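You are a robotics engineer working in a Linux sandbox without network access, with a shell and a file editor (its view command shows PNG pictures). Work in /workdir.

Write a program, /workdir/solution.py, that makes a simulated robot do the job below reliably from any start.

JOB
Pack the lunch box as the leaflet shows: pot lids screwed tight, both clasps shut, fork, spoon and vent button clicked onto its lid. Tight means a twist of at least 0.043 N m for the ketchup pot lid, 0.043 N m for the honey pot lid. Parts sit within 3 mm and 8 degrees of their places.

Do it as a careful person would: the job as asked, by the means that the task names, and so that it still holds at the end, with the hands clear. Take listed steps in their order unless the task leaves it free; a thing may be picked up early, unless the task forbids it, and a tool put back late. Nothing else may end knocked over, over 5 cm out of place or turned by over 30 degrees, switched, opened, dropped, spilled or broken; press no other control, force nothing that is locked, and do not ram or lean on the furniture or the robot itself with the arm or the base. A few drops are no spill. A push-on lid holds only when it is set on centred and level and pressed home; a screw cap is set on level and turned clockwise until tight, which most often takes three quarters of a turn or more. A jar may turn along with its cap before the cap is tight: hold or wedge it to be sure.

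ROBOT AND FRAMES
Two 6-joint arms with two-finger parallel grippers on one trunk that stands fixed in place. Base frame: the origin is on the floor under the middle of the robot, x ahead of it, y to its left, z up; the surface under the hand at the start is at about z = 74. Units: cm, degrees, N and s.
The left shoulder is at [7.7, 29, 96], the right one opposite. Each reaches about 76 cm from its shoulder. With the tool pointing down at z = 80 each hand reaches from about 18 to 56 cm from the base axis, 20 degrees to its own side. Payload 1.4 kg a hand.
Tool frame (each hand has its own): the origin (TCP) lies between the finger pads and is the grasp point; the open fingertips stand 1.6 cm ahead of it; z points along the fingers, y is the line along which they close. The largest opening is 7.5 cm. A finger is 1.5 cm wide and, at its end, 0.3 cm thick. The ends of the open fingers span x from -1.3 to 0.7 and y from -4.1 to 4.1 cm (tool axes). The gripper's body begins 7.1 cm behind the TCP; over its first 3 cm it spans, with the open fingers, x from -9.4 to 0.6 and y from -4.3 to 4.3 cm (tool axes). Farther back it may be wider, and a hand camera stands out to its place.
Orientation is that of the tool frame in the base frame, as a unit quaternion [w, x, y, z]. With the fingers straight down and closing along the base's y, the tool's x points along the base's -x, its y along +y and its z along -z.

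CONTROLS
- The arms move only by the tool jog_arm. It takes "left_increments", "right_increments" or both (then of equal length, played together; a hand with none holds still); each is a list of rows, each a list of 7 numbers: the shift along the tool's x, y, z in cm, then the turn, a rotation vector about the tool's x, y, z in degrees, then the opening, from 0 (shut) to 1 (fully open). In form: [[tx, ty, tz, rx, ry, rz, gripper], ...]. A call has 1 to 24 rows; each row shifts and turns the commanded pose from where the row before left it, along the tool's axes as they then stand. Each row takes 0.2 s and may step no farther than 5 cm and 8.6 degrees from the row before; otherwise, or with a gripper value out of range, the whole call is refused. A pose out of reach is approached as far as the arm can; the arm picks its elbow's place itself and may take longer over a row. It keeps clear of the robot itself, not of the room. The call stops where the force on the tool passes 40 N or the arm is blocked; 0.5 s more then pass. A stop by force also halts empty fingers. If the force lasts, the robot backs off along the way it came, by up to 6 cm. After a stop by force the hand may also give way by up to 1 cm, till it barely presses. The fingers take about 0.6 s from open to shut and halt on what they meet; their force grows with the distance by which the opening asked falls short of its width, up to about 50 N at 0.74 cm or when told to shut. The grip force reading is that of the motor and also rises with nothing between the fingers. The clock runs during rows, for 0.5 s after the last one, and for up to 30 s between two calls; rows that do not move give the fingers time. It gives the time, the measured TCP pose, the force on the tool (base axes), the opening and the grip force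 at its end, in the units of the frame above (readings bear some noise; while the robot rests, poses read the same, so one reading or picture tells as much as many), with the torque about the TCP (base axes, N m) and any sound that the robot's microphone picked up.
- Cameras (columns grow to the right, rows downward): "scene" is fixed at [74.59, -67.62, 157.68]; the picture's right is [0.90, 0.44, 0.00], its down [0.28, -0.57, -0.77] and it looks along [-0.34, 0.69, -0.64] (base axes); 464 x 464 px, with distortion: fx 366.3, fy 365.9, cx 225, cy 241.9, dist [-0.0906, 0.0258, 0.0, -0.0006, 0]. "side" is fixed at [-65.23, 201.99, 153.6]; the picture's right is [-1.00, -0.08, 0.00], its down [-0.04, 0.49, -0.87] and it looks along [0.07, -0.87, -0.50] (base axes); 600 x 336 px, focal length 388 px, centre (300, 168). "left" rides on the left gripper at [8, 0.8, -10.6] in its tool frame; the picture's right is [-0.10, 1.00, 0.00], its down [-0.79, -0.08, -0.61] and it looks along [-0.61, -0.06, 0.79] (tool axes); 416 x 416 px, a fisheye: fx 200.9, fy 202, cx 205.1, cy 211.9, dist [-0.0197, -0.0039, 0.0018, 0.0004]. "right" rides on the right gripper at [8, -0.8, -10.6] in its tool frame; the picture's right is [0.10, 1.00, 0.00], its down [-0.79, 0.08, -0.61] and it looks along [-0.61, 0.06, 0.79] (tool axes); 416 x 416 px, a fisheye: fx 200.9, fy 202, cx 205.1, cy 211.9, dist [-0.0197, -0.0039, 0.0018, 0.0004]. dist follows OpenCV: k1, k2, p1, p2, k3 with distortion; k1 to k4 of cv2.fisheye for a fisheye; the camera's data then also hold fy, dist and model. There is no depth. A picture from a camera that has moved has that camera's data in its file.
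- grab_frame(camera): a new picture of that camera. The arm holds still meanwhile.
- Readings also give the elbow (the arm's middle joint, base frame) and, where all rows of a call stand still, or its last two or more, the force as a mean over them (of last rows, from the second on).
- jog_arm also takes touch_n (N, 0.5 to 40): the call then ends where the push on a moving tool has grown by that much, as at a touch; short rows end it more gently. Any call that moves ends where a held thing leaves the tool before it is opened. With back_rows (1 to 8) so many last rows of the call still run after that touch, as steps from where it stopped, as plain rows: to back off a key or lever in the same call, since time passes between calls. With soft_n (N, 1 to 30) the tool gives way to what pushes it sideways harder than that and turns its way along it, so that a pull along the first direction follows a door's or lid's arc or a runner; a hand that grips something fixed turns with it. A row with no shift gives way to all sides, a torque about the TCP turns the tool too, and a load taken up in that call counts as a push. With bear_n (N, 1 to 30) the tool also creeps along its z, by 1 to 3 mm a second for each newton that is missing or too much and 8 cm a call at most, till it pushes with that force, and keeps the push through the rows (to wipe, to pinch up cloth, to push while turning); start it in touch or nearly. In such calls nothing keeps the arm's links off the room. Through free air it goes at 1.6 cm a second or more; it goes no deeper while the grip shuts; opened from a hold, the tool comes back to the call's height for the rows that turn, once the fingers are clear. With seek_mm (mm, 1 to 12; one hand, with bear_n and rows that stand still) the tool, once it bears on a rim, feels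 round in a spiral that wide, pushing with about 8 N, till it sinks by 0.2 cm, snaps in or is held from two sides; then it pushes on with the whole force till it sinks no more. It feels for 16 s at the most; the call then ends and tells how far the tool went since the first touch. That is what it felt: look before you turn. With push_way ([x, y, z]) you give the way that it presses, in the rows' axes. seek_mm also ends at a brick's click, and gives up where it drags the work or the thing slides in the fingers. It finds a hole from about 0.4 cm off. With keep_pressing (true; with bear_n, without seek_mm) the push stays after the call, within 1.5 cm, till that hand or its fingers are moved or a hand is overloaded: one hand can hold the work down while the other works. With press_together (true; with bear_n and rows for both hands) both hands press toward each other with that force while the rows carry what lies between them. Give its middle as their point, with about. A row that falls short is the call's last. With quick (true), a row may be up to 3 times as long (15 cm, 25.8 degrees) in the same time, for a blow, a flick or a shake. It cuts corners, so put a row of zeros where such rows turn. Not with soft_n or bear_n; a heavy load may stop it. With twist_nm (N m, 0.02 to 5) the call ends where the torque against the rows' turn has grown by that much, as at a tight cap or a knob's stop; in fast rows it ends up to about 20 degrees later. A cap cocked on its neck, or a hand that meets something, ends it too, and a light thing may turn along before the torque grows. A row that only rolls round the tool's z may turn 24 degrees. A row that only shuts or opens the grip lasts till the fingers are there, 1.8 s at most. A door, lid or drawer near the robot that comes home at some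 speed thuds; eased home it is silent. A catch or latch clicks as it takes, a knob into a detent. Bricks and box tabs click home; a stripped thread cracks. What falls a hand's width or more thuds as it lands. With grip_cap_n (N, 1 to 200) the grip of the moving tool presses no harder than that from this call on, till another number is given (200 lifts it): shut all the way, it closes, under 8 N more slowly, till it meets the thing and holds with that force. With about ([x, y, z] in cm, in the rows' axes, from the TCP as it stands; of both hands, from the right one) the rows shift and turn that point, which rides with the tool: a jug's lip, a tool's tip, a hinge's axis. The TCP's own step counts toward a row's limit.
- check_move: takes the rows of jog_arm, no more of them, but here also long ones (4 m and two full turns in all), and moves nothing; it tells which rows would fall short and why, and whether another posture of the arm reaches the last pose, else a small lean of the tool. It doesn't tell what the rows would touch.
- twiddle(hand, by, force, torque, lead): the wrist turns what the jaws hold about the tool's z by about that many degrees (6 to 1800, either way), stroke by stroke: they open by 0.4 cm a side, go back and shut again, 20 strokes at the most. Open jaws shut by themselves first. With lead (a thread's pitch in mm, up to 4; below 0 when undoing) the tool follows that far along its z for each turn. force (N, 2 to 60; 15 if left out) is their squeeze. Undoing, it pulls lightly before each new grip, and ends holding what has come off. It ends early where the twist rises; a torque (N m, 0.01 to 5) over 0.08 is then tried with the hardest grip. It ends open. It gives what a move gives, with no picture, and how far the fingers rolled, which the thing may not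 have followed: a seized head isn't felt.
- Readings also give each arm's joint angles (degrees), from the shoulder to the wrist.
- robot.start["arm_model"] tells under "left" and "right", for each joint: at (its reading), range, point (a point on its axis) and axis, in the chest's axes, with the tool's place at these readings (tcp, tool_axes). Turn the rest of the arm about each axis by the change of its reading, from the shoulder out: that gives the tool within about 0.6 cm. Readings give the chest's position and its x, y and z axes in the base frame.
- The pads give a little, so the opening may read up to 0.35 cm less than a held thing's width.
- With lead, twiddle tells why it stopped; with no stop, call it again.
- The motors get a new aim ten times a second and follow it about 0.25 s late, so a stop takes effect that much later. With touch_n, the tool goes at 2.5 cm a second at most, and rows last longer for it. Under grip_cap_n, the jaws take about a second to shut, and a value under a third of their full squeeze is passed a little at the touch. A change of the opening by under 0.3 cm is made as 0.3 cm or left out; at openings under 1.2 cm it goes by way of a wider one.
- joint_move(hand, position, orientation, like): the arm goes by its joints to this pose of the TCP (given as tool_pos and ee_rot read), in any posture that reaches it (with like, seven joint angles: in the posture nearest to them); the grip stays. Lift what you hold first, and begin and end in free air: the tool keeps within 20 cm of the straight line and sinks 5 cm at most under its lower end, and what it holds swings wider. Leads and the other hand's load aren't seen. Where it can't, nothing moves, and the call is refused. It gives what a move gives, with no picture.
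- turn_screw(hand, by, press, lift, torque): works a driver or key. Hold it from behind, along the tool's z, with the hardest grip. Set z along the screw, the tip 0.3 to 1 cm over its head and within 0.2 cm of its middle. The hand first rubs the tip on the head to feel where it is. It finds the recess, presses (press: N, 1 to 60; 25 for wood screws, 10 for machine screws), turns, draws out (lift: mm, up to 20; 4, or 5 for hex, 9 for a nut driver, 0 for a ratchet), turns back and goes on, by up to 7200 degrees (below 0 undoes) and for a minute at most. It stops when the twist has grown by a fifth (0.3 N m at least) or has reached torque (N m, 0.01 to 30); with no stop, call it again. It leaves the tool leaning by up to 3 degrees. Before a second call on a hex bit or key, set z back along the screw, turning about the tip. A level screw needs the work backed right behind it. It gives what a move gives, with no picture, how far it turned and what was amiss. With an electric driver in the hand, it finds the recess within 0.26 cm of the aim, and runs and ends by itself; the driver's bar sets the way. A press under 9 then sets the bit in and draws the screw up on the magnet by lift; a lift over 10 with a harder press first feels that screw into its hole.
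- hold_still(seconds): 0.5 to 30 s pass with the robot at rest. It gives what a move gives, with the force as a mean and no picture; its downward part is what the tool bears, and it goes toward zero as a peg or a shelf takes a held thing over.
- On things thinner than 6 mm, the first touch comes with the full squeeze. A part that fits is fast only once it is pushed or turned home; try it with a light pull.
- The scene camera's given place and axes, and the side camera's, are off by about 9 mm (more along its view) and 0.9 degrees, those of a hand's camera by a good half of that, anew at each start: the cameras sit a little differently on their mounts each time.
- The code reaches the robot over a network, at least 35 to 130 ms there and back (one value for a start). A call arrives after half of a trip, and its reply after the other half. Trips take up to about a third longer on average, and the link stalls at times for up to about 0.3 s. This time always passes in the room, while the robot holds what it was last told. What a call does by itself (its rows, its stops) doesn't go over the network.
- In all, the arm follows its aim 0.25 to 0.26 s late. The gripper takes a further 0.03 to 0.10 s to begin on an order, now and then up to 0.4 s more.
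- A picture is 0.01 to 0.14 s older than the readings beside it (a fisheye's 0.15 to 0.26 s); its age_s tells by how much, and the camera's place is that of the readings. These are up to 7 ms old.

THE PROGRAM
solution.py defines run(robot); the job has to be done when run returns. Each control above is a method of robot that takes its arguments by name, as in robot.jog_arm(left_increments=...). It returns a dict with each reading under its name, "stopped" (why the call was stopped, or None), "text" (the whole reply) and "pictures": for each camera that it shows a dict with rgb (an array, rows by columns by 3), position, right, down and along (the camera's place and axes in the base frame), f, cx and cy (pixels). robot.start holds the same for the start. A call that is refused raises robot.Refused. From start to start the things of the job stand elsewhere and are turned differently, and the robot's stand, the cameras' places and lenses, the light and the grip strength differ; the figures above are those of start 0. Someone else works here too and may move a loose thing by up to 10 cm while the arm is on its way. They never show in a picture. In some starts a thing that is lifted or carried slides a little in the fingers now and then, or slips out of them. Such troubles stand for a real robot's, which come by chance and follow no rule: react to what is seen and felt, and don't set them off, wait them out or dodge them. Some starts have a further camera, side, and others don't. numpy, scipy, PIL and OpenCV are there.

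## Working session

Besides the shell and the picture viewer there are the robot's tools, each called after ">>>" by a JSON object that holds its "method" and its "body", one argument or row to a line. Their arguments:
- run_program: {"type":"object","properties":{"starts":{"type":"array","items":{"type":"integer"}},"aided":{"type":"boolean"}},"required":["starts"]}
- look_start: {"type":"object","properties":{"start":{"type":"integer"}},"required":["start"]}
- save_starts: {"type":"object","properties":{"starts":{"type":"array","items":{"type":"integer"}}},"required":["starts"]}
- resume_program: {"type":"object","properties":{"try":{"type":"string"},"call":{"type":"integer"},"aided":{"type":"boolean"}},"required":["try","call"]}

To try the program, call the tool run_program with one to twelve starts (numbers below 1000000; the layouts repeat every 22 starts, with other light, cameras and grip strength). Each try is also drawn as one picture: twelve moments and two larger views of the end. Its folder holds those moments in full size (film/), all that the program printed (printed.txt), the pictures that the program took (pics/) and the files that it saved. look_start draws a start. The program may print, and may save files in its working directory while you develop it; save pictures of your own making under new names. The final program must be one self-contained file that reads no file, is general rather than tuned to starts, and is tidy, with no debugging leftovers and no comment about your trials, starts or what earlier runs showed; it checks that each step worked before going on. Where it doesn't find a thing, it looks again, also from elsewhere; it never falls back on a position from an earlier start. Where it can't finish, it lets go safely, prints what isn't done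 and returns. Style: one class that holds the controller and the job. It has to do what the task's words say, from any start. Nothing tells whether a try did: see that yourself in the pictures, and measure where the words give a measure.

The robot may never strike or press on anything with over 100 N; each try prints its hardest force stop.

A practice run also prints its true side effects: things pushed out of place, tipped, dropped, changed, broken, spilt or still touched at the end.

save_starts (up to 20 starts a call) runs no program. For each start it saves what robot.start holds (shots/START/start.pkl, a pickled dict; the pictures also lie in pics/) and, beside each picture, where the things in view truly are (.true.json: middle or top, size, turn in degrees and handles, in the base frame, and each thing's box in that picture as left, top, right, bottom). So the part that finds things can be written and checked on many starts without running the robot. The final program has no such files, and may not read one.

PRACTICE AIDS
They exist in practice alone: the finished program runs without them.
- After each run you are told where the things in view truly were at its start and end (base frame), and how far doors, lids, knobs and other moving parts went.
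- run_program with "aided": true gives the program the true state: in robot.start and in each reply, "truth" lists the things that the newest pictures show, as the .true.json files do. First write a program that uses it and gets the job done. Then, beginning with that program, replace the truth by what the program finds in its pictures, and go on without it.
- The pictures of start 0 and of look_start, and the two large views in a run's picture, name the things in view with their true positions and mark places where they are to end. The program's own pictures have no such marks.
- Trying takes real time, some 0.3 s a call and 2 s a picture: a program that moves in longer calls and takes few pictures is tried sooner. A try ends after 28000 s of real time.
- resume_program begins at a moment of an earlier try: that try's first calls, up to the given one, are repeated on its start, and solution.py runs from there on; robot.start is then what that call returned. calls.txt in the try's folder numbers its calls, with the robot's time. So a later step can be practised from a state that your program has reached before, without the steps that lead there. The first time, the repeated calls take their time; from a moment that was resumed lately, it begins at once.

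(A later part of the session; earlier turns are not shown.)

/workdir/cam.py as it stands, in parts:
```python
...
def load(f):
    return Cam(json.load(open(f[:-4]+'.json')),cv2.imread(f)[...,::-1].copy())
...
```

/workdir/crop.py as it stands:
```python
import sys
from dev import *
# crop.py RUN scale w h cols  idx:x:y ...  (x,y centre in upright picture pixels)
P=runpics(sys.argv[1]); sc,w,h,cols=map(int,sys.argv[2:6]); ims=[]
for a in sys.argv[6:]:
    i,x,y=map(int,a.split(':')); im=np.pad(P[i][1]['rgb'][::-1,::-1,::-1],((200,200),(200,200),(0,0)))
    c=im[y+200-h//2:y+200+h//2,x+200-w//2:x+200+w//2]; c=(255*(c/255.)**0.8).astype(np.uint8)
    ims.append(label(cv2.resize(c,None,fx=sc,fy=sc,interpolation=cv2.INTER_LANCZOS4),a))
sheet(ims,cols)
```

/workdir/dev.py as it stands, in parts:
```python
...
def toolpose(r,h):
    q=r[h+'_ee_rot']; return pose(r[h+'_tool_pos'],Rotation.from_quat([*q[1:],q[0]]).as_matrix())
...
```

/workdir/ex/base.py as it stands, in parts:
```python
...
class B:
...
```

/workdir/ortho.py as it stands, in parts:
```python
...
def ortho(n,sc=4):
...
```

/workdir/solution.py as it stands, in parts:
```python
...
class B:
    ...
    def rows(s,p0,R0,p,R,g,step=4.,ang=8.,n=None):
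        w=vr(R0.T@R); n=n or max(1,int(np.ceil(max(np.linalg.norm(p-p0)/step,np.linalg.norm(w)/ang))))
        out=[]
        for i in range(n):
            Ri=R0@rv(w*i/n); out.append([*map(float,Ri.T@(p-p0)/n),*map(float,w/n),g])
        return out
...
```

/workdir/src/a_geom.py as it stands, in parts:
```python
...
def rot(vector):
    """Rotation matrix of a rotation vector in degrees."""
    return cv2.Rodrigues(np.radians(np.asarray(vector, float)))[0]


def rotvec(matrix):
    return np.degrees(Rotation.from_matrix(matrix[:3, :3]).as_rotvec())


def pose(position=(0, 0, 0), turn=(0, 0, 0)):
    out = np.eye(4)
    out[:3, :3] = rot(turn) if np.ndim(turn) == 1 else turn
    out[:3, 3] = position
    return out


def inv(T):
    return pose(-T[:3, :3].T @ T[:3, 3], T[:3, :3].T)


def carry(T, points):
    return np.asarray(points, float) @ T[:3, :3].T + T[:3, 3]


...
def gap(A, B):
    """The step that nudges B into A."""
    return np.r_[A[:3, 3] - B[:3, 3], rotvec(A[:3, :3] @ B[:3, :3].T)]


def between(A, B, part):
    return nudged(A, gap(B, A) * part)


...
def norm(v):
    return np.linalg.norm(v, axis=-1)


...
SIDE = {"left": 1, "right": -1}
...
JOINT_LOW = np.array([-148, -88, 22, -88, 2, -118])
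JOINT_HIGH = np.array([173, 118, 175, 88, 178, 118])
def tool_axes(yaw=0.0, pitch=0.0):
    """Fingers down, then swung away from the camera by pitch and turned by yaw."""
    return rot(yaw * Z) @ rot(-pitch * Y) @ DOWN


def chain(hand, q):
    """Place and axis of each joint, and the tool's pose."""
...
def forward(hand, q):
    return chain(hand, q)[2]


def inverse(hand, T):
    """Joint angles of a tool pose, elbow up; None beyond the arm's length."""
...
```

View /workdir/v/b.png

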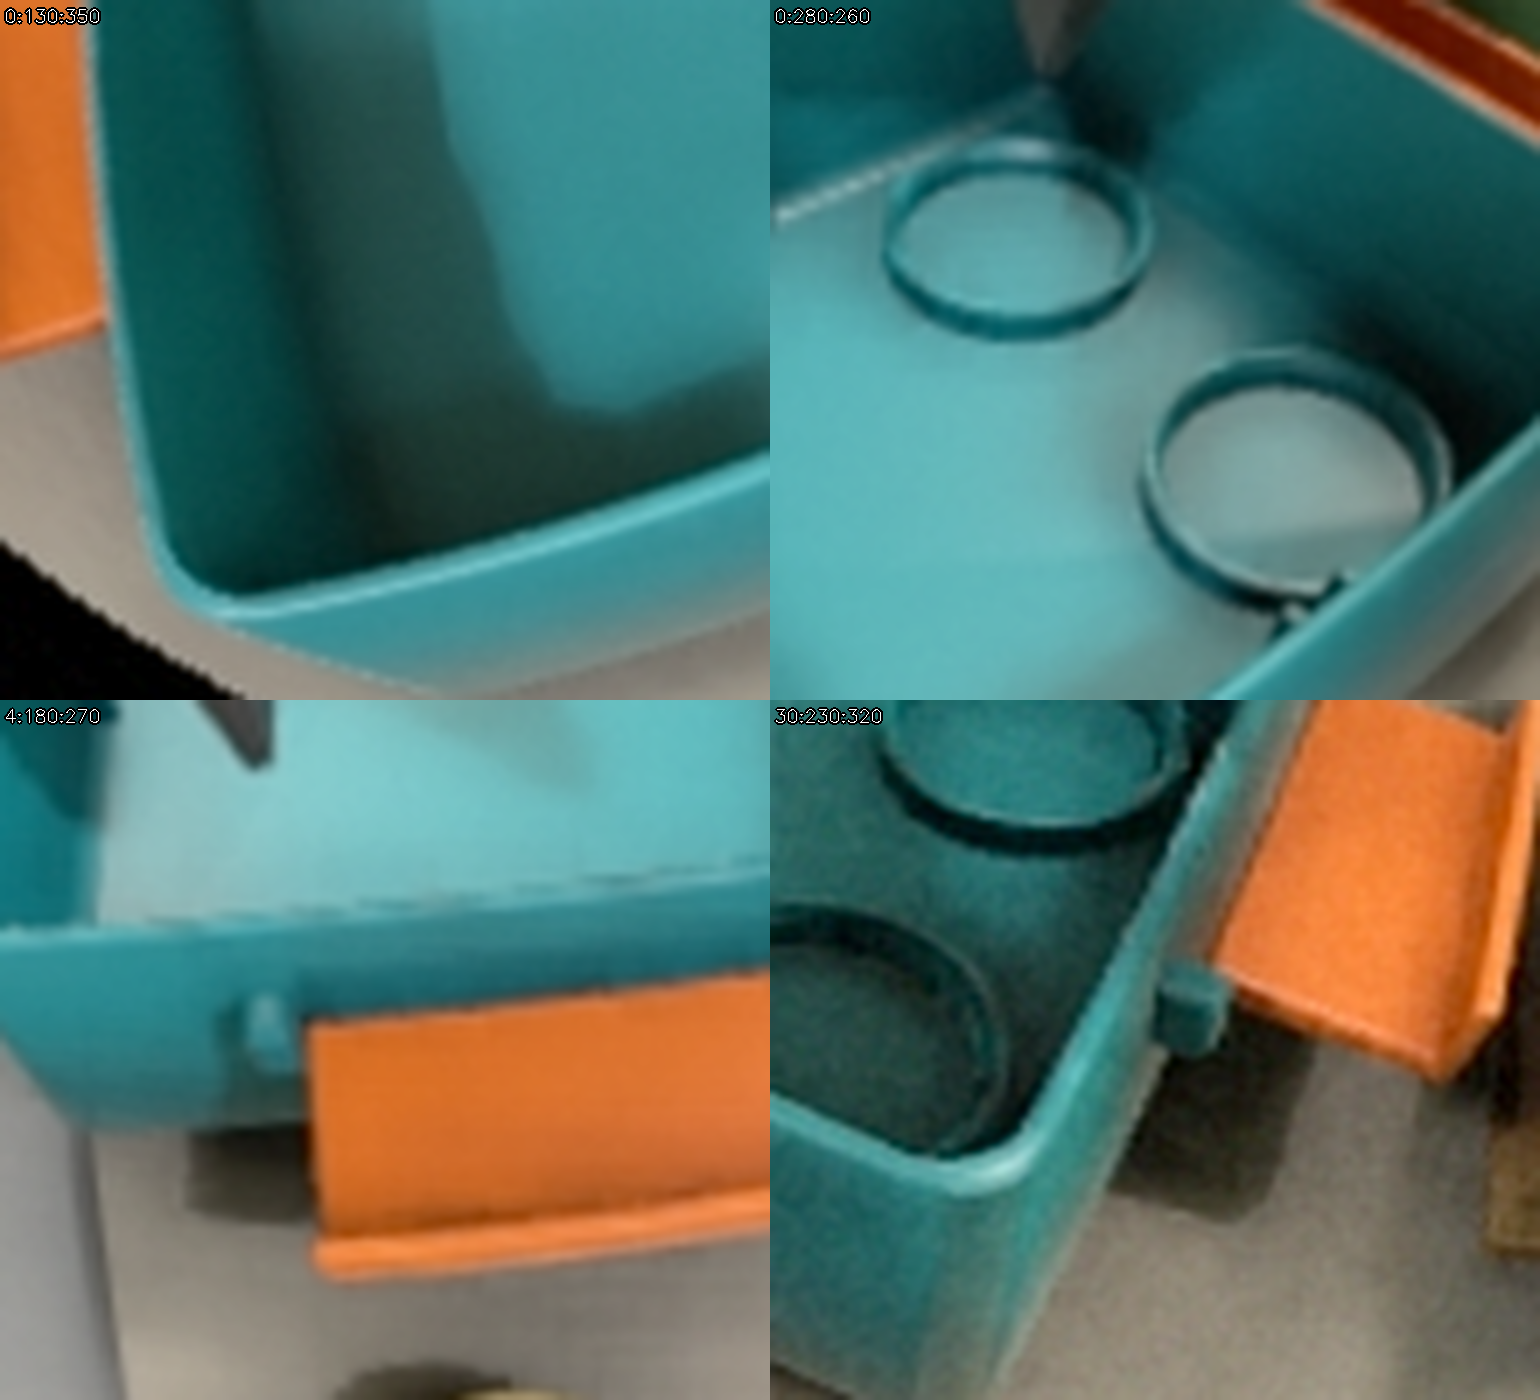

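View /workdir/v/a.png

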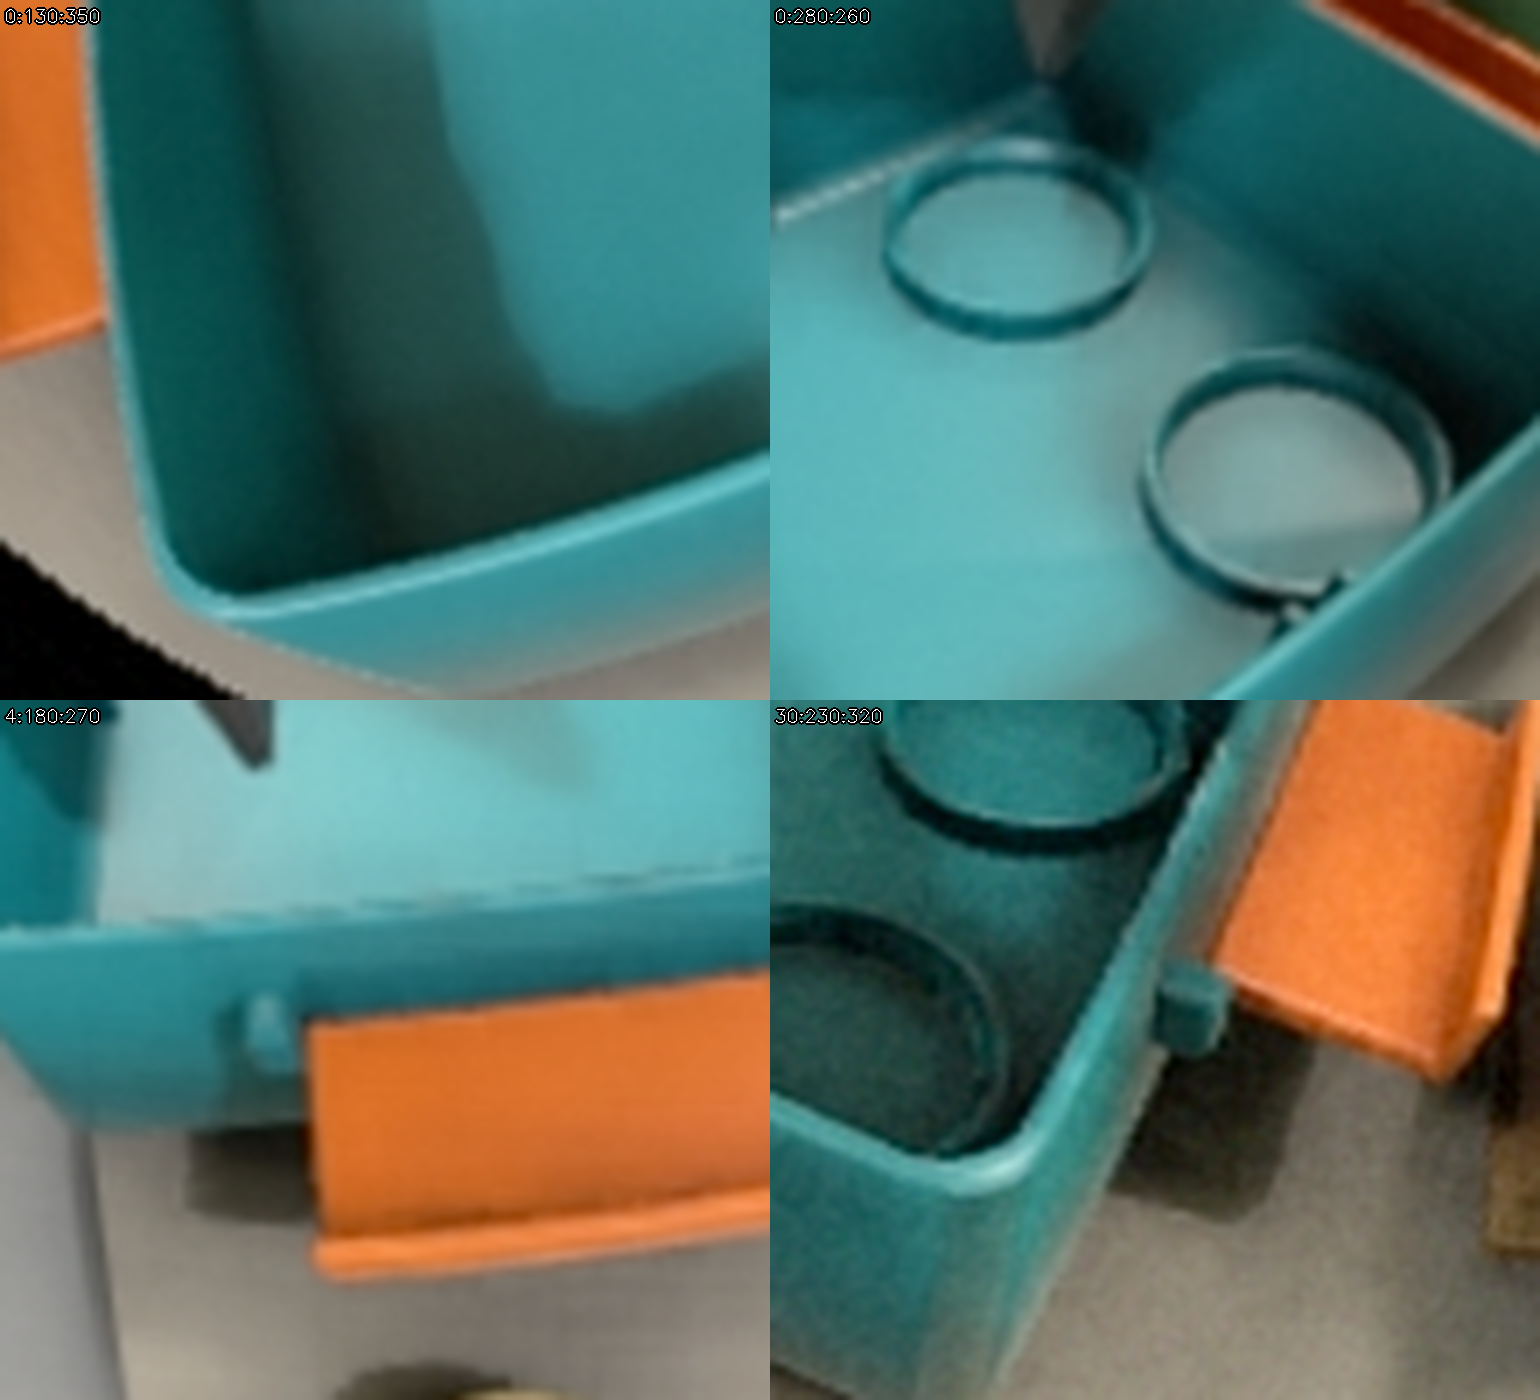

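```bash
cd /workdir && sed -i "s/P=np.array(\[t\['centre'\] for t in tr\]); px=np.array(\[\(.*\) for t in tr\])/P=np.array([t['centre'] for t in tr if 'box' in t]); px=np.array([\1 for t in tr if 'box' in t])/" ortho.py && python3 ortho.py 0 1 2 3 4 5 6 7 8 9 10 11 && cp v/a.png v/b.png && python3 ortho.py 12 13 14 15 16 17 18 19 20 21 && echo ok
```

```text
ok
```

View /workdir/v/b.png

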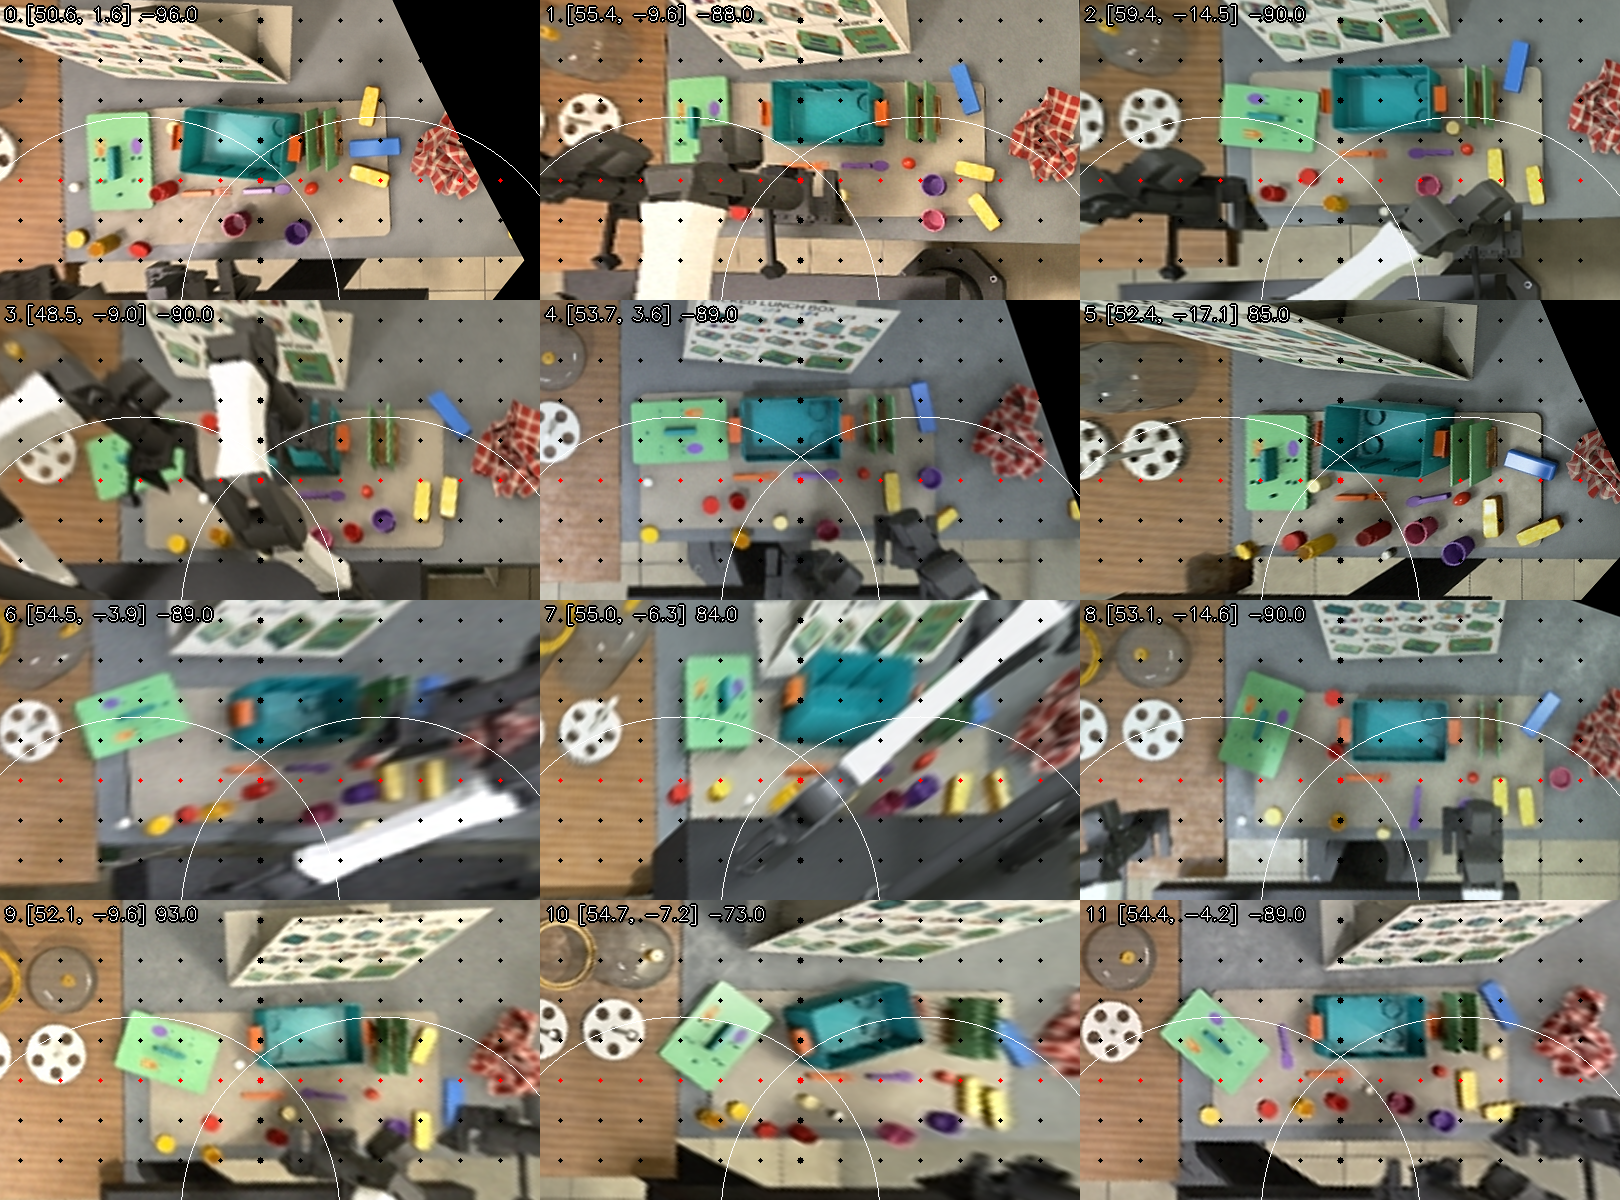

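View /workdir/v/a.png

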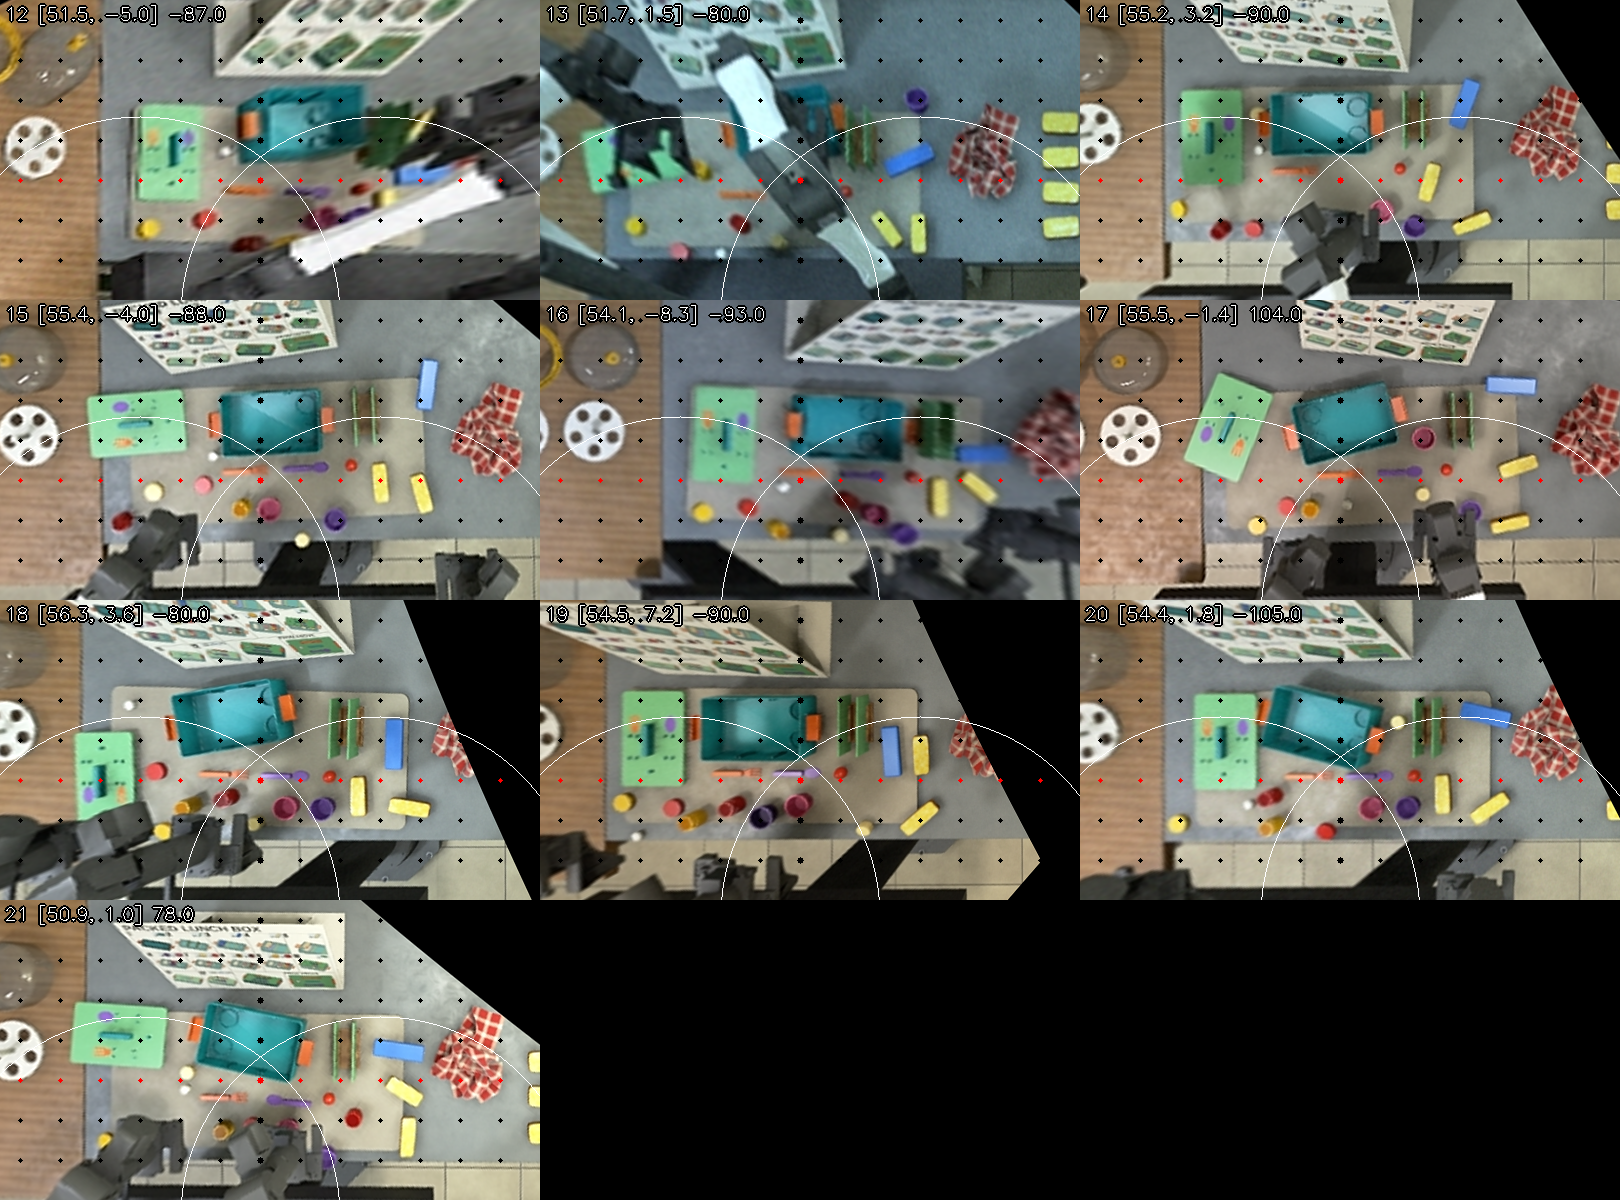

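```bash
cd /workdir
cat > t_kp.py <<'E'
from dev import *
for run in ('runs/006_start0','runs/007_start0'):
    L=pickle.load(open(run+'/log.pkl','rb')); st=pickle.load(open('shots/0/start.pkl','rb'))
    cmd={h:toolpose(st,h) for h in SIDE}; A=[];B=[];Q=[]
    for e in L:
        if e[0]!='jog': continue
        h=e[1]
        for r in e[2]: cmd[h]=cmd[h]@pose(r[:3],r[3:6])
        r=e[4]; T=toolpose(r,h); q=inverse(h,T); qc=inverse(h,cmd[h])
        if q is None or qc is None: continue
        pl,ax,_=chain(h,q); F=np.array(r.get(h+'_mean force',r[h+'_wrist_force'])); M=np.array(r[h+'_torque'])
        tau=np.cross(ax,(T[:3,3]-pl)/100)@F+ax@M
        A.append(q-qc);B.append(tau);Q.append(q)
    A=np.array(A);B=np.array(B); print(run,len(A))
    for j in range(6):
        c=np.polyfit(A[:,j],B[:,j],1); print(j,'Nm/rad %.1f off %.3f resid deg %.3f  range'%(c[0]*57.3,c[1],np.std(B[:,j]-np.polyval(c,A[:,j]))/c[0]),np.percentile(A[:,j],[5,25,50,75,95]))
print(r['text'])
E
python3 t_kp.py
```

```text
runs/006_start0 74
0 Nm/rad 42.3 off 0.041 resid deg 0.280  range [-0.2   0.02  0.07  0.13  0.31]
1 Nm/rad -15.5 off 0.069 resid deg -2.201  range [-1.28 -0.6   0.37  0.55  0.67]
2 Nm/rad 6.3 off -0.188 resid deg 12.344  range [-0.39 -0.05  0.23  0.92  6.66]
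3 Nm/rad -5.5 off -0.190 resid deg -11.438  range [-6.76 -0.54 -0.06  0.18  0.35]
4 Nm/rad -0.0 off -0.009 resid deg -162.302  range [-0.05  0.23  0.36  0.45  0.5 ]
5 Nm/rad 6.1 off 0.012 resid deg 0.542  range [-0.38 -0.16  0.29  0.36  0.61]
runs/007_start0 62
0 Nm/rad 19.8 off 0.015 resid deg 0.798  range [-0.4  -0.19  0.12  0.28  0.56]
1 Nm/rad -9.3 off 0.334 resid deg -4.096  range [-1.03 -0.6   0.41  0.91  1.75]
2 Nm/rad 42.4 off 0.527 resid deg 1.985  range [-1.49 -0.47 -0.    0.61  1.11]
3 Nm/rad -41.2 off 0.380 resid deg -1.611  range [-0.65 -0.43 -0.08  0.38  0.93]
4 Nm/rad -0.6 off -0.002 resid deg -10.821  range [-0.56 -0.19  0.29  0.48  0.75]
5 Nm/rad 10.0 off 0.022 resid deg 0.778  range [-0.8  -0.49  0.17  0.42  0.75]
clock: 139.3
left_tool_pos: [34.14, 18.26, 95.6]
left_ee_rot: [0.289, 0.639, 0.648, -0.298]
left_wrist_force: [-3.0, -1.0, -0.7]
left_torque: [0.05, 0.0, 0.03]
left_width: 7.49
left_grasp_force: 0.1
left_joint angles: [4.2, 2.6, 0.0, 113.0, 60.2, 41.1, -83.1]
left_elbow: [9.19, 29.78, 122.39]
right_tool_pos: [38.01, -5.96, 91.77]
right_ee_rot: [0.0, -0.004, 1.0, -0.003]
right_wrist_force: [7.6, 4.9, 1.7]
right_torque: [-0.02, 0.09, 0.06]
right_width: 0.0
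right_grasp_force: 38.5
right_joint angles: [33.6, 38.7, 0.0, 66.9, 74.6, 90.2, 33.1]
right_elbow: [21.4, -19.79, 116.59]
right joints allow a turn about the tool's z of: [80.0, -160.0]
chest position: [0.01, -0.01, 96.01]
chest axes: [[1.0, 0.0, 0.0], [0.0, 1.0, 0.0], [0.0, 0.0, 1.0]]
```

```bash
cd /workdir && cat > t_kp.py <<'E'
from dev import *
for run in ('runs/007_start0',):
    L=pickle.load(open(run+'/log.pkl','rb')); st=pickle.load(open('shots/0/start.pkl','rb'))
    cmd={h:toolpose(st,h) for h in SIDE}; n=0
    for e in L:
        if e[0]!='jog': continue
        h=e[1]
        for r in e[2]: cmd[h]=cmd[h]@pose(r[:3],r[3:6])
        r=e[4]; T=toolpose(r,h); q=inverse(h,T); qc=inverse(h,cmd[h])
        pl,ax,_=chain(h,q); F=np.array(r.get(h+'_mean force',r[h+'_wrist_force'])); M=np.array(r[h+'_torque'])
        tau=np.cross(ax,(T[:3,3]-pl)/100)@F+ax@M
        if n<26: print(h[0],'dq',q-qc,'tau',tau)
        n+=1
E
python3 t_kp.py; grep -n "def run" -A40 runs/006_start0/solution.py | head -60
```

```text
r dq [ 0.36  0.56 -0.2  -0.5   0.45  0.82] tau [ 0.05  0.19  0.28  0.01 -0.05  0.13]
l dq [-0.11 -0.66  0.73  0.03  0.29  0.42] tau [-0.36  0.79  1.63  1.34  0.13  0.  ]
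l dq [ 0.12 -0.02  0.31 -0.18  0.45  0.57] tau [0.02 1.69 2.6  2.78 0.01 0.29]
l dq [-0.39  1.11 -1.22  0.93 -0.71 -0.64] tau [-0.42 -0.57 -2.03 -1.37  0.13 -0.09]
l dq [ 0.2   0.76  0.62 -0.37  0.36 -0.28] tau [ 0.19  0.42  0.16 -0.19 -0.02  0.04]
l dq [ 0.39  0.91 -3.7   1.07  0.16  0.45] tau [0.   0.59 1.41 1.95 0.01 0.04]
l dq [-0.14  0.73  0.18  0.01  0.42  0.5 ] tau [-0.33  1.56  2.42  1.84  0.07  0.37]
l dq [ 0.24  0.96 -0.54  0.34  0.44  0.32] tau [-0.31 -0.72 -2.1  -1.81  0.05 -0.27]
l dq [-0.06 -0.85  1.12 -0.59 -0.19 -0.42] tau [-0.19  1.52  2.61  2.68  0.05  0.02]
l dq [-0.09  1.01 -0.32  0.07  0.28  0.24] tau [-0.05 -0.56 -1.15 -0.97 -0.02 -0.1 ]
l dq [ 0.29  0.64 -0.39  0.21  0.75  0.3 ] tau [-0.59  0.83  0.26 -0.21  0.32 -0.01]
l dq [ 0.39  0.96  0.1   0.1  -0.16 -0.39] tau [ 0.39  0.83  1.02  0.27 -0.19 -0.06]
l dq [ 0.39 -0.93  1.25 -0.69  0.44  0.5 ] tau [ 0.2   1.25  2.33  1.95 -0.08  0.08]
l dq [ 0.31 -1.1   0.64 -0.47  0.42  0.42] tau [ 0.09 -1.09 -1.09 -0.48 -0.02  0.07]
l dq [ 0.11  0.99 -0.53  0.34  0.27  0.26] tau [ 0.28 -0.33 -1.64 -1.03 -0.08  0.05]
l dq [ 0.29 -0.81  0.9  -0.53  0.38 -0.68] tau [ 0.49  0.73  1.97  1.37 -0.02 -0.26]
l dq [ 0.01  0.06  0.48 -0.34 -0.18 -0.52] tau [-0.3   0.31  0.68  0.46  0.02 -0.13]
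l dq [-0.18 -0.5   0.33 -0.29  0.22  0.22] tau [-0.35  0.42  1.52  1.08  0.12  0.24]
l dq [ 0.12 -0.58 -0.04  0.28  0.7   0.24] tau [ 0.46  0.48  1.62  1.19 -0.07  0.24]
l dq [-0.27  0.75  0.03 -0.18 -0.43 -0.81] tau [-0.11  0.36 -0.   -0.35  0.06 -0.09]
l dq [-0.2  -0.88  0.84 -0.41  0.1  -0.43] tau [-0.4   0.04  0.35  0.29  0.14 -0.08]
l dq [-0.54  0.42 -0.48  0.67 -0.91 -0.73] tau [-0.3  -0.62 -2.34 -1.41  0.13 -0.05]
l dq [ 0.17 -0.85  0.99 -0.63  0.32  0.21] tau [ 0.62  0.6   2.17  1.43 -0.25  0.33]
l dq [ 0.24  0.86  0.46 -0.32 -0.45 -0.98] tau [ 0.33  0.71  1.45  0.71 -0.18 -0.05]
l dq [ 0.04 -0.87  1.   -0.41  0.5  -0.42] tau [ 0.04  0.87  2.21  1.58  0.08 -0.23]
l dq [-0.21  0.52 -0.07  0.24 -0.48 -0.36] tau [-0.1  -0.29 -1.33 -0.81 -0.02  0.04]
36:def run(robot):
37-    b=B(robot)
38-    h='right'
39-    cp,cR=b.pose(h)
40-    def mv(d,w=(0,0,0),n=1,g=1.,wait=0,**k):
41-        nonlocal cp,cR
42-        p=cp+np.array(d,float); R=rv(w)@cR
43-        rows=b.rows(cp,cR,p,R,g,n=n)+[[0,0,0,0,0,0,g]]*wait
44-        b.jog(h,rows,**k); cp,cR=p,R
45-        p1,R1=b.pose(h); print('mv',d,w,n,wait,k,'err',p1-cp,vr(R1@cR.T),'F',b.last[h+'_wrist_force'],b.last[h+'_torque'],'w',b.last[h+'_width'],b.last['clock'])
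46-    mv([0,0,0])
47-    mv([15,-6,-8],n=6)
48-    for i in range(3): mv([0,0,0])
49-    robot.hold_still(seconds=3)
50-    mv([0,0,0])
51-    for i in range(6): mv([0.1,0,0])
52-    for i in range(6): mv([-0.1,0,0])
53-    for i in range(6): mv([0,0.1,0])
54-    for i in range(6): mv([0,-0.1,0])
55-    for i in range(6): mv([0,0,0.1])
56-    for i in range(6): mv([0,0,-0.1])
57-    for i in range(4): mv([0,0,0.5])
58-    for i in range(4): mv([0,0,-0.5])
59-    for i in range(4): mv([0,0,0],[0,0,0.5])
60-    for i in range(4): mv([0,0,0],[0,0,-0.5])
61-    for i in range(4): mv([0,0,0],[0,0.5,0])
62-    for i in range(4): mv([0,0,0],[0,-0.5,0])
63-    mv([0,0,10],n=3); mv([0,0,-10],n=3)
64-    mv([0,0,10],n=10,wait=4); mv([0,0,-10],n=10,wait=4)
65-    mv([0,10,0],n=10,wait=4); mv([0,-10,0],n=10,wait=4)
66-    mv([5,0,0],n=10,wait=4); mv([-5,0,0],n=10,wait=4)
67-    print(b.last['text'])
68-    r=robot.check_move(right_increments=[[-30,0,0,0,0,0,1]]); print(r)
69-    r=robot.check_move(right_increments=[[-5,0,0,0,0,0,1]]*6); print(r)
70-    print(dir(robot))
71-    b.save()
```

```bash
cd /workdir && cat > ex/e1.py <<'E'
import pickle
def toolpose(r,h):
    q=r[h+'_ee_rot']; return pose(r[h+'_tool_pos'],Rotation.from_quat([*q[1:],q[0]]).as_matrix())
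PLAY=np.array([.3,.8,.9,.6,.45,.5])
class E:
    def __init__(s,robot):
        s.r=robot; s.last=robot.start; s.log=[]; s.g={h:1. for h in SIDE}
        s.cmd={h:toolpose(s.last,h) for h in SIDE}
    def ok(s,h,T,m=3):
        q=inverse(h,T); return q is not None and (q>JOINT_LOW+m).all() and (q<JOINT_HIGH-m).all()
    def go(s,h,T,g=None,wait=1,step=3.5,**k):
        if g is not None: s.g[h]=g
        A=s.cmd[h]; q0,q1=inverse(h,A),inverse(h,T)
        n=int(np.ceil(max(norm(T[:3,3]-A[:3,3])/step,np.abs(q1-q0).max()/6,norm(gap(T,A)[3:])/6,1))); rows=[]
        for i in range(1,n+1):
            B=pose(A[:3,3]+(T[:3,3]-A[:3,3])*i/n,forward(h,q0+(q1-q0)*i/n)[:3,:3])
            m=int(np.ceil(max(norm(gap(B,s.cmd[h])[3:])/8.4,1))); C0=s.cmd[h]
            for j in range(1,m+1):
                C=between(C0,B,j/m); D=inv(s.cmd[h])@C; rows.append([*map(float,D[:3,3]),*map(float,rotvec(D)),s.g[h]]); s.cmd[h]=C
        rows+=[[0,0,0,0,0,0,s.g[h]]]*wait
        for i in range(0,len(rows),24):
            s.last=s.r.jog_arm(**{h+'_increments':rows[i:i+24]},**k)
            s.log.append(('jog',h,rows[i:i+24],k,{a:b for a,b in s.last.items() if a!='pictures'}))
            if s.last['stopped']: print('STOP',s.last['stopped']); s.cmd[h]=toolpose(s.last,h); break
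    def pic(s,c):
        r=s.r.grab_frame(camera=c); s.log.append(('pic',c,r,{a:b for a,b in s.last.items() if a!='pictures'}))
def run(robot):
    b=E(robot); rng=np.random.default_rng(1)
    tr=[t for t in robot.start['truth']['things'] if t['name']=='lunch box'][0] if isinstance(robot.start['truth'],dict) else [t for t in robot.start['truth'] if t['name']=='lunch box'][0]
    c=np.array(tr['centre']); print(tr)
    home={h:pose((27,34*SIDE[h],100),tool_axes()) for h in SIDE}
    for h in SIDE: b.go(h,home[h])
    for h in SIDE:
        n=0
        while n<36:
            R=tool_axes(rng.uniform(-130,130),0); lean_=rng.uniform(0,35); az=np.degrees(np.arctan2(c[1]-30*SIDE[h],c[0]-6))+rng.uniform(-40,40)
            R=rot(rot(az*Z)@(-lean_*Y))@R
            T=pose((rng.uniform(25,c[0]+3),c[1]+rng.uniform(-22,22),rng.uniform(86,99)),R)
            if not b.ok(h,T,6): continue
            cam=carry(T,[8,0,-10.6]); d=T[:3,:3].T@(c-cam); a=np.degrees(np.arctan2(-d[0],d[2])); s_=np.degrees(np.arctan2(d[1],np.hypot(d[0],d[2])))
            if not(0<a<38 and abs(s_)<28 and norm(d)<38) or cam[0]<22 or cam[2]<88: continue
            pts=carry(T,[[-9.4,4.5,-7],[-9.4,-4.5,-7],[0,4,1.6],[0,-4,1.6],[10,0,-10]])
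            if (pts[:,0]>c[0]+10+(pts[:,2]-75)*.5).any(): continue
            b.go(h,T,g=[1,1,.75,.5,.25,1][n%6],wait=3); b.pic(h); n+=1
        b.go(h,pose((36,20*SIDE[h],98),tool_axes(0,20)),g=1)
        b.go(h,home[h],g=0,wait=3); b.pic(h); b.go(h,home[h],g=1)
    pickle.dump(b.log,open('log.pkl','wb'))
E
cat src/a_geom.py ex/e1.py > solution.py; python3 -c "import solution"
```

```text
(no output)
```

>>> {"method": "run_program", "body": {
  "starts": [0,3,9],
  "aided": true
}}

```text
start 0: the program ran to its end; ended at 289 s after 166 calls; force stops 0; side effects: none; picture: runs/008_start0/film.png
truly, at the start (base frame, cm): lunch box middle [50.6, 1.6, 77.6], turned -96.0 degrees; divider middle [51.0, -15.3, 77.5], turned -88.0 degrees; divider middle [51.2, -19.7, 77.5], turned -88.0 degrees; ice pack middle [48.3, -29.3, 75.5], turned -177.0 degrees; egg bread finger middle [58.5, -28.2, 75.6], turned -102.0 degrees; egg bread finger middle [41.5, -28.1, 75.6], turned 163.0 degrees; pink snack cup middle [30.5, 4.2, 76.1], turned -113.0 degrees; purple snack cup middle [28.2, -10.7, 76.1], turned 140.0 degrees; cherry tomato middle [38.7, -13.9, 76.2], turned -88.0 degrees; round cheese middle [53.8, 19.1, 75.8], turned -90.0 degrees; ketchup pot middle [38.5, 21.8, 76.5], turned 92.0 degrees; honey pot middle [25.4, 36.5, 76.5], turned 170.0 degrees; lunch box lid middle [45.6, 33.3, 76.2], turned 2.0 degrees; ketchup pot lid middle [23.6, 29.4, 75.2], turned -61.0 degrees; honey pot lid middle [26.3, 45.4, 74.6], turned 23.0 degrees; lunch fork middle [37.5, 12.6, 75.3], turned -88.0 degrees
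truly, at the end (base frame, cm): lunch box middle [50.6, 1.6, 77.6], turned -96.0 degrees; divider middle [51.0, -15.3, 77.5], turned -88.0 degrees; divider middle [51.2, -19.7, 77.5], turned -88.0 degrees; ice pack middle [48.3, -29.3, 75.5], turned -177.0 degrees; egg bread finger middle [58.5, -28.2, 75.6], turned -102.0 degrees; egg bread finger middle [41.5, -28.1, 75.6], turned 163.0 degrees; pink snack cup middle [30.5, 4.2, 76.1], turned -113.0 degrees; purple snack cup middle [28.2, -10.7, 76.1], turned 140.0 degrees; cherry tomato middle [38.7, -13.9, 76.2], turned -88.0 degrees; round cheese middle [53.8, 19.1, 75.8], turned -90.0 degrees; ketchup pot middle [38.5, 21.8, 76.5], turned 92.0 degrees; honey pot middle [25.4, 36.5, 76.5], turned 170.0 degrees; lunch box lid middle [45.6, 33.3, 76.2], turned 2.0 degrees; ketchup pot lid middle [23.6, 29.4, 75.2], turned -61.0 degrees; honey pot lid middle [26.3, 45.4, 74.6], turned 23.0 degrees; lunch fork middle [37.5, 12.6, 75.3], turned -88.0 degrees
{'name': 'lunch box', 'centre': [50.6, 1.6, 77.6], 'size': [23.5, 15.0, 5.6], 'yaw': -96.0, 'tilt': 0, 'foot_top_z': [74.8, 80.4]}

start 3: the program ran to its end; ended at 312 s after 167 calls; force stops 0; side effects: none; picture: runs/008_start3/film.png
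truly, at the start (base frame, cm): lunch box middle [48.5, -9.0, 77.6], turned -90.0 degrees; divider middle [49.0, -29.3, 77.5], turned -90.0 degrees; divider middle [49.0, -33.7, 77.5], turned -90.0 degrees; ice pack middle [55.9, -47.4, 75.2], turned 128.0 degrees; egg bread finger middle [35.4, -47.2, 75.3], turned -95.0 degrees; egg bread finger middle [34.4, -40.9, 75.6], turned -95.0 degrees; pink snack cup middle [24.9, -16.5, 76.1], turned -144.0 degrees; purple snack cup middle [29.3, -31.8, 76.1], turned -139.0 degrees; cherry tomato middle [36.7, -27.5, 76.2], turned -90.0 degrees; round cheese middle [22.5, -2.5, 75.5], turned -86.0 degrees; ketchup pot middle [26.6, -24.2, 76.5], turned 91.0 degrees; honey pot middle [25.7, 8.2, 76.5], turned 161.0 degrees; lunch box lid middle [45.6, 29.4, 76.1], turned -76.0 degrees; ketchup pot lid middle [54.2, 11.2, 75.4], turned -70.0 degrees; honey pot lid middle [24.4, 19.1, 75.4], turned -51.0 degrees; lunch fork middle [36.3, -1.0, 75.3], turned -90.0 degrees
truly, at the end (base frame, cm): lunch box middle [48.5, -9.0, 77.6], turned -90.0 degrees; divider middle [49.0, -29.3, 77.5], turned -90.0 degrees; divider middle [49.0, -33.7, 77.5], turned -90.0 degrees; ice pack middle [55.9, -47.4, 75.2], turned 128.0 degrees; egg bread finger middle [35.4, -47.2, 75.3], turned -95.0 degrees; egg bread finger middle [34.4, -40.9, 75.6], turned -95.0 degrees; pink snack cup middle [24.9, -16.5, 76.1], turned -144.0 degrees; purple snack cup middle [29.3, -31.8, 76.1], turned -139.0 degrees; cherry tomato middle [36.7, -27.5, 76.2], turned -90.0 degrees; round cheese middle [22.5, -2.5, 75.5], turned -86.0 degrees; ketchup pot middle [26.6, -24.2, 76.5], turned 91.0 degrees; honey pot middle [25.7, 8.2, 76.5], turned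 161.0 degrees; lunch box lid middle [45.6, 29.4, 76.1], turned -76.0 degrees; ketchup pot lid middle [54.2, 11.2, 75.4], turned -70.0 degrees; honey pot lid middle [24.4, 19.1, 75.4], turned -51.0 degrees; lunch fork middle [36.3, -1.0, 75.3], turned -90.0 degrees
{'name': 'lunch box', 'centre': [48.5, -9.0, 77.6], 'size': [23.5, 15.0, 5.6], 'yaw': -90.0, 'tilt': 0, 'foot_top_z': [74.8, 80.4]}

start 9: the program ran to its end; ended at 331 s after 171 calls; force stops 0; side effects: none; picture: runs/008_start9/film.png
truly, at the start (base frame, cm): lunch box middle [52.1, -9.6, 77.6], turned 93.0 degrees; divider middle [49.4, -28.4, 77.5], turned -90.0 degrees; divider middle [49.3, -32.8, 77.5], turned -90.0 degrees; ice pack middle [34.2, -48.5, 74.7], turned -91.0 degrees; egg bread finger middle [49.2, -39.9, 75.6], turned 66.0 degrees; egg bread finger middle [27.7, -39.3, 75.6], turned 89.0 degrees; pink snack cup middle [26.2, -15.3, 76.1], turned 138.0 degrees; purple snack cup middle [28.2, -32.1, 76.1], turned 91.0 degrees; cherry tomato middle [37.1, -26.6, 76.2], turned -90.0 degrees; round cheese middle [32.4, -5.4, 75.8], turned 91.0 degrees; ketchup pot middle [26.3, -2.3, 76.5], turned -9.0 degrees; honey pot middle [22.0, 13.9, 76.1], turned -74.0 degrees; lunch box lid middle [48.0, 24.4, 76.2], turned 72.0 degrees; ketchup pot lid middle [29.8, 13.6, 75.4], turned -92.0 degrees; honey pot lid middle [24.7, 25.2, 75.4], turned -30.0 degrees; lunch fork middle [36.7, -0.1, 75.3], turned -90.0 degrees
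truly, at the end (base frame, cm): lunch box middle [52.1, -9.6, 77.6], turned 93.0 degrees; divider middle [49.4, -28.4, 77.5], turned -90.0 degrees; divider middle [49.3, -32.8, 77.5], turned -90.0 degrees; ice pack middle [34.2, -48.5, 74.7], turned -91.0 degrees; egg bread finger middle [49.2, -39.9, 75.6], turned 66.0 degrees; egg bread finger middle [27.7, -39.3, 75.6], turned 89.0 degrees; pink snack cup middle [26.2, -15.3, 76.1], turned 138.0 degrees; purple snack cup middle [28.2, -32.1, 76.1], turned 91.0 degrees; cherry tomato middle [37.1, -26.6, 76.2], turned -90.0 degrees; round cheese middle [32.4, -5.4, 75.8], turned 91.0 degrees; ketchup pot middle [26.3, -2.3, 76.5], turned -9.0 degrees; honey pot middle [22.0, 13.9, 76.1], turned -74.0 degrees; lunch box lid middle [48.0, 24.4, 76.2], turned 72.0 degrees; ketchup pot lid middle [29.8, 13.6, 75.4], turned -92.0 degrees; honey pot lid middle [24.7, 25.2, 75.4], turned -30.0 degrees; lunch fork middle [36.7, -0.1, 75.3], turned -90.0 degrees
{'name': 'lunch box', 'centre': [52.1, -9.6, 77.6], 'size': [23.5, 15.0, 5.6], 'yaw': 93.0, 'tilt': 0, 'foot_top_z': [74.8, 80.4]}
```

```bash
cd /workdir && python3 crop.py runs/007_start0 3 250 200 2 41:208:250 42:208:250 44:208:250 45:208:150
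```

```text
(no output)
```

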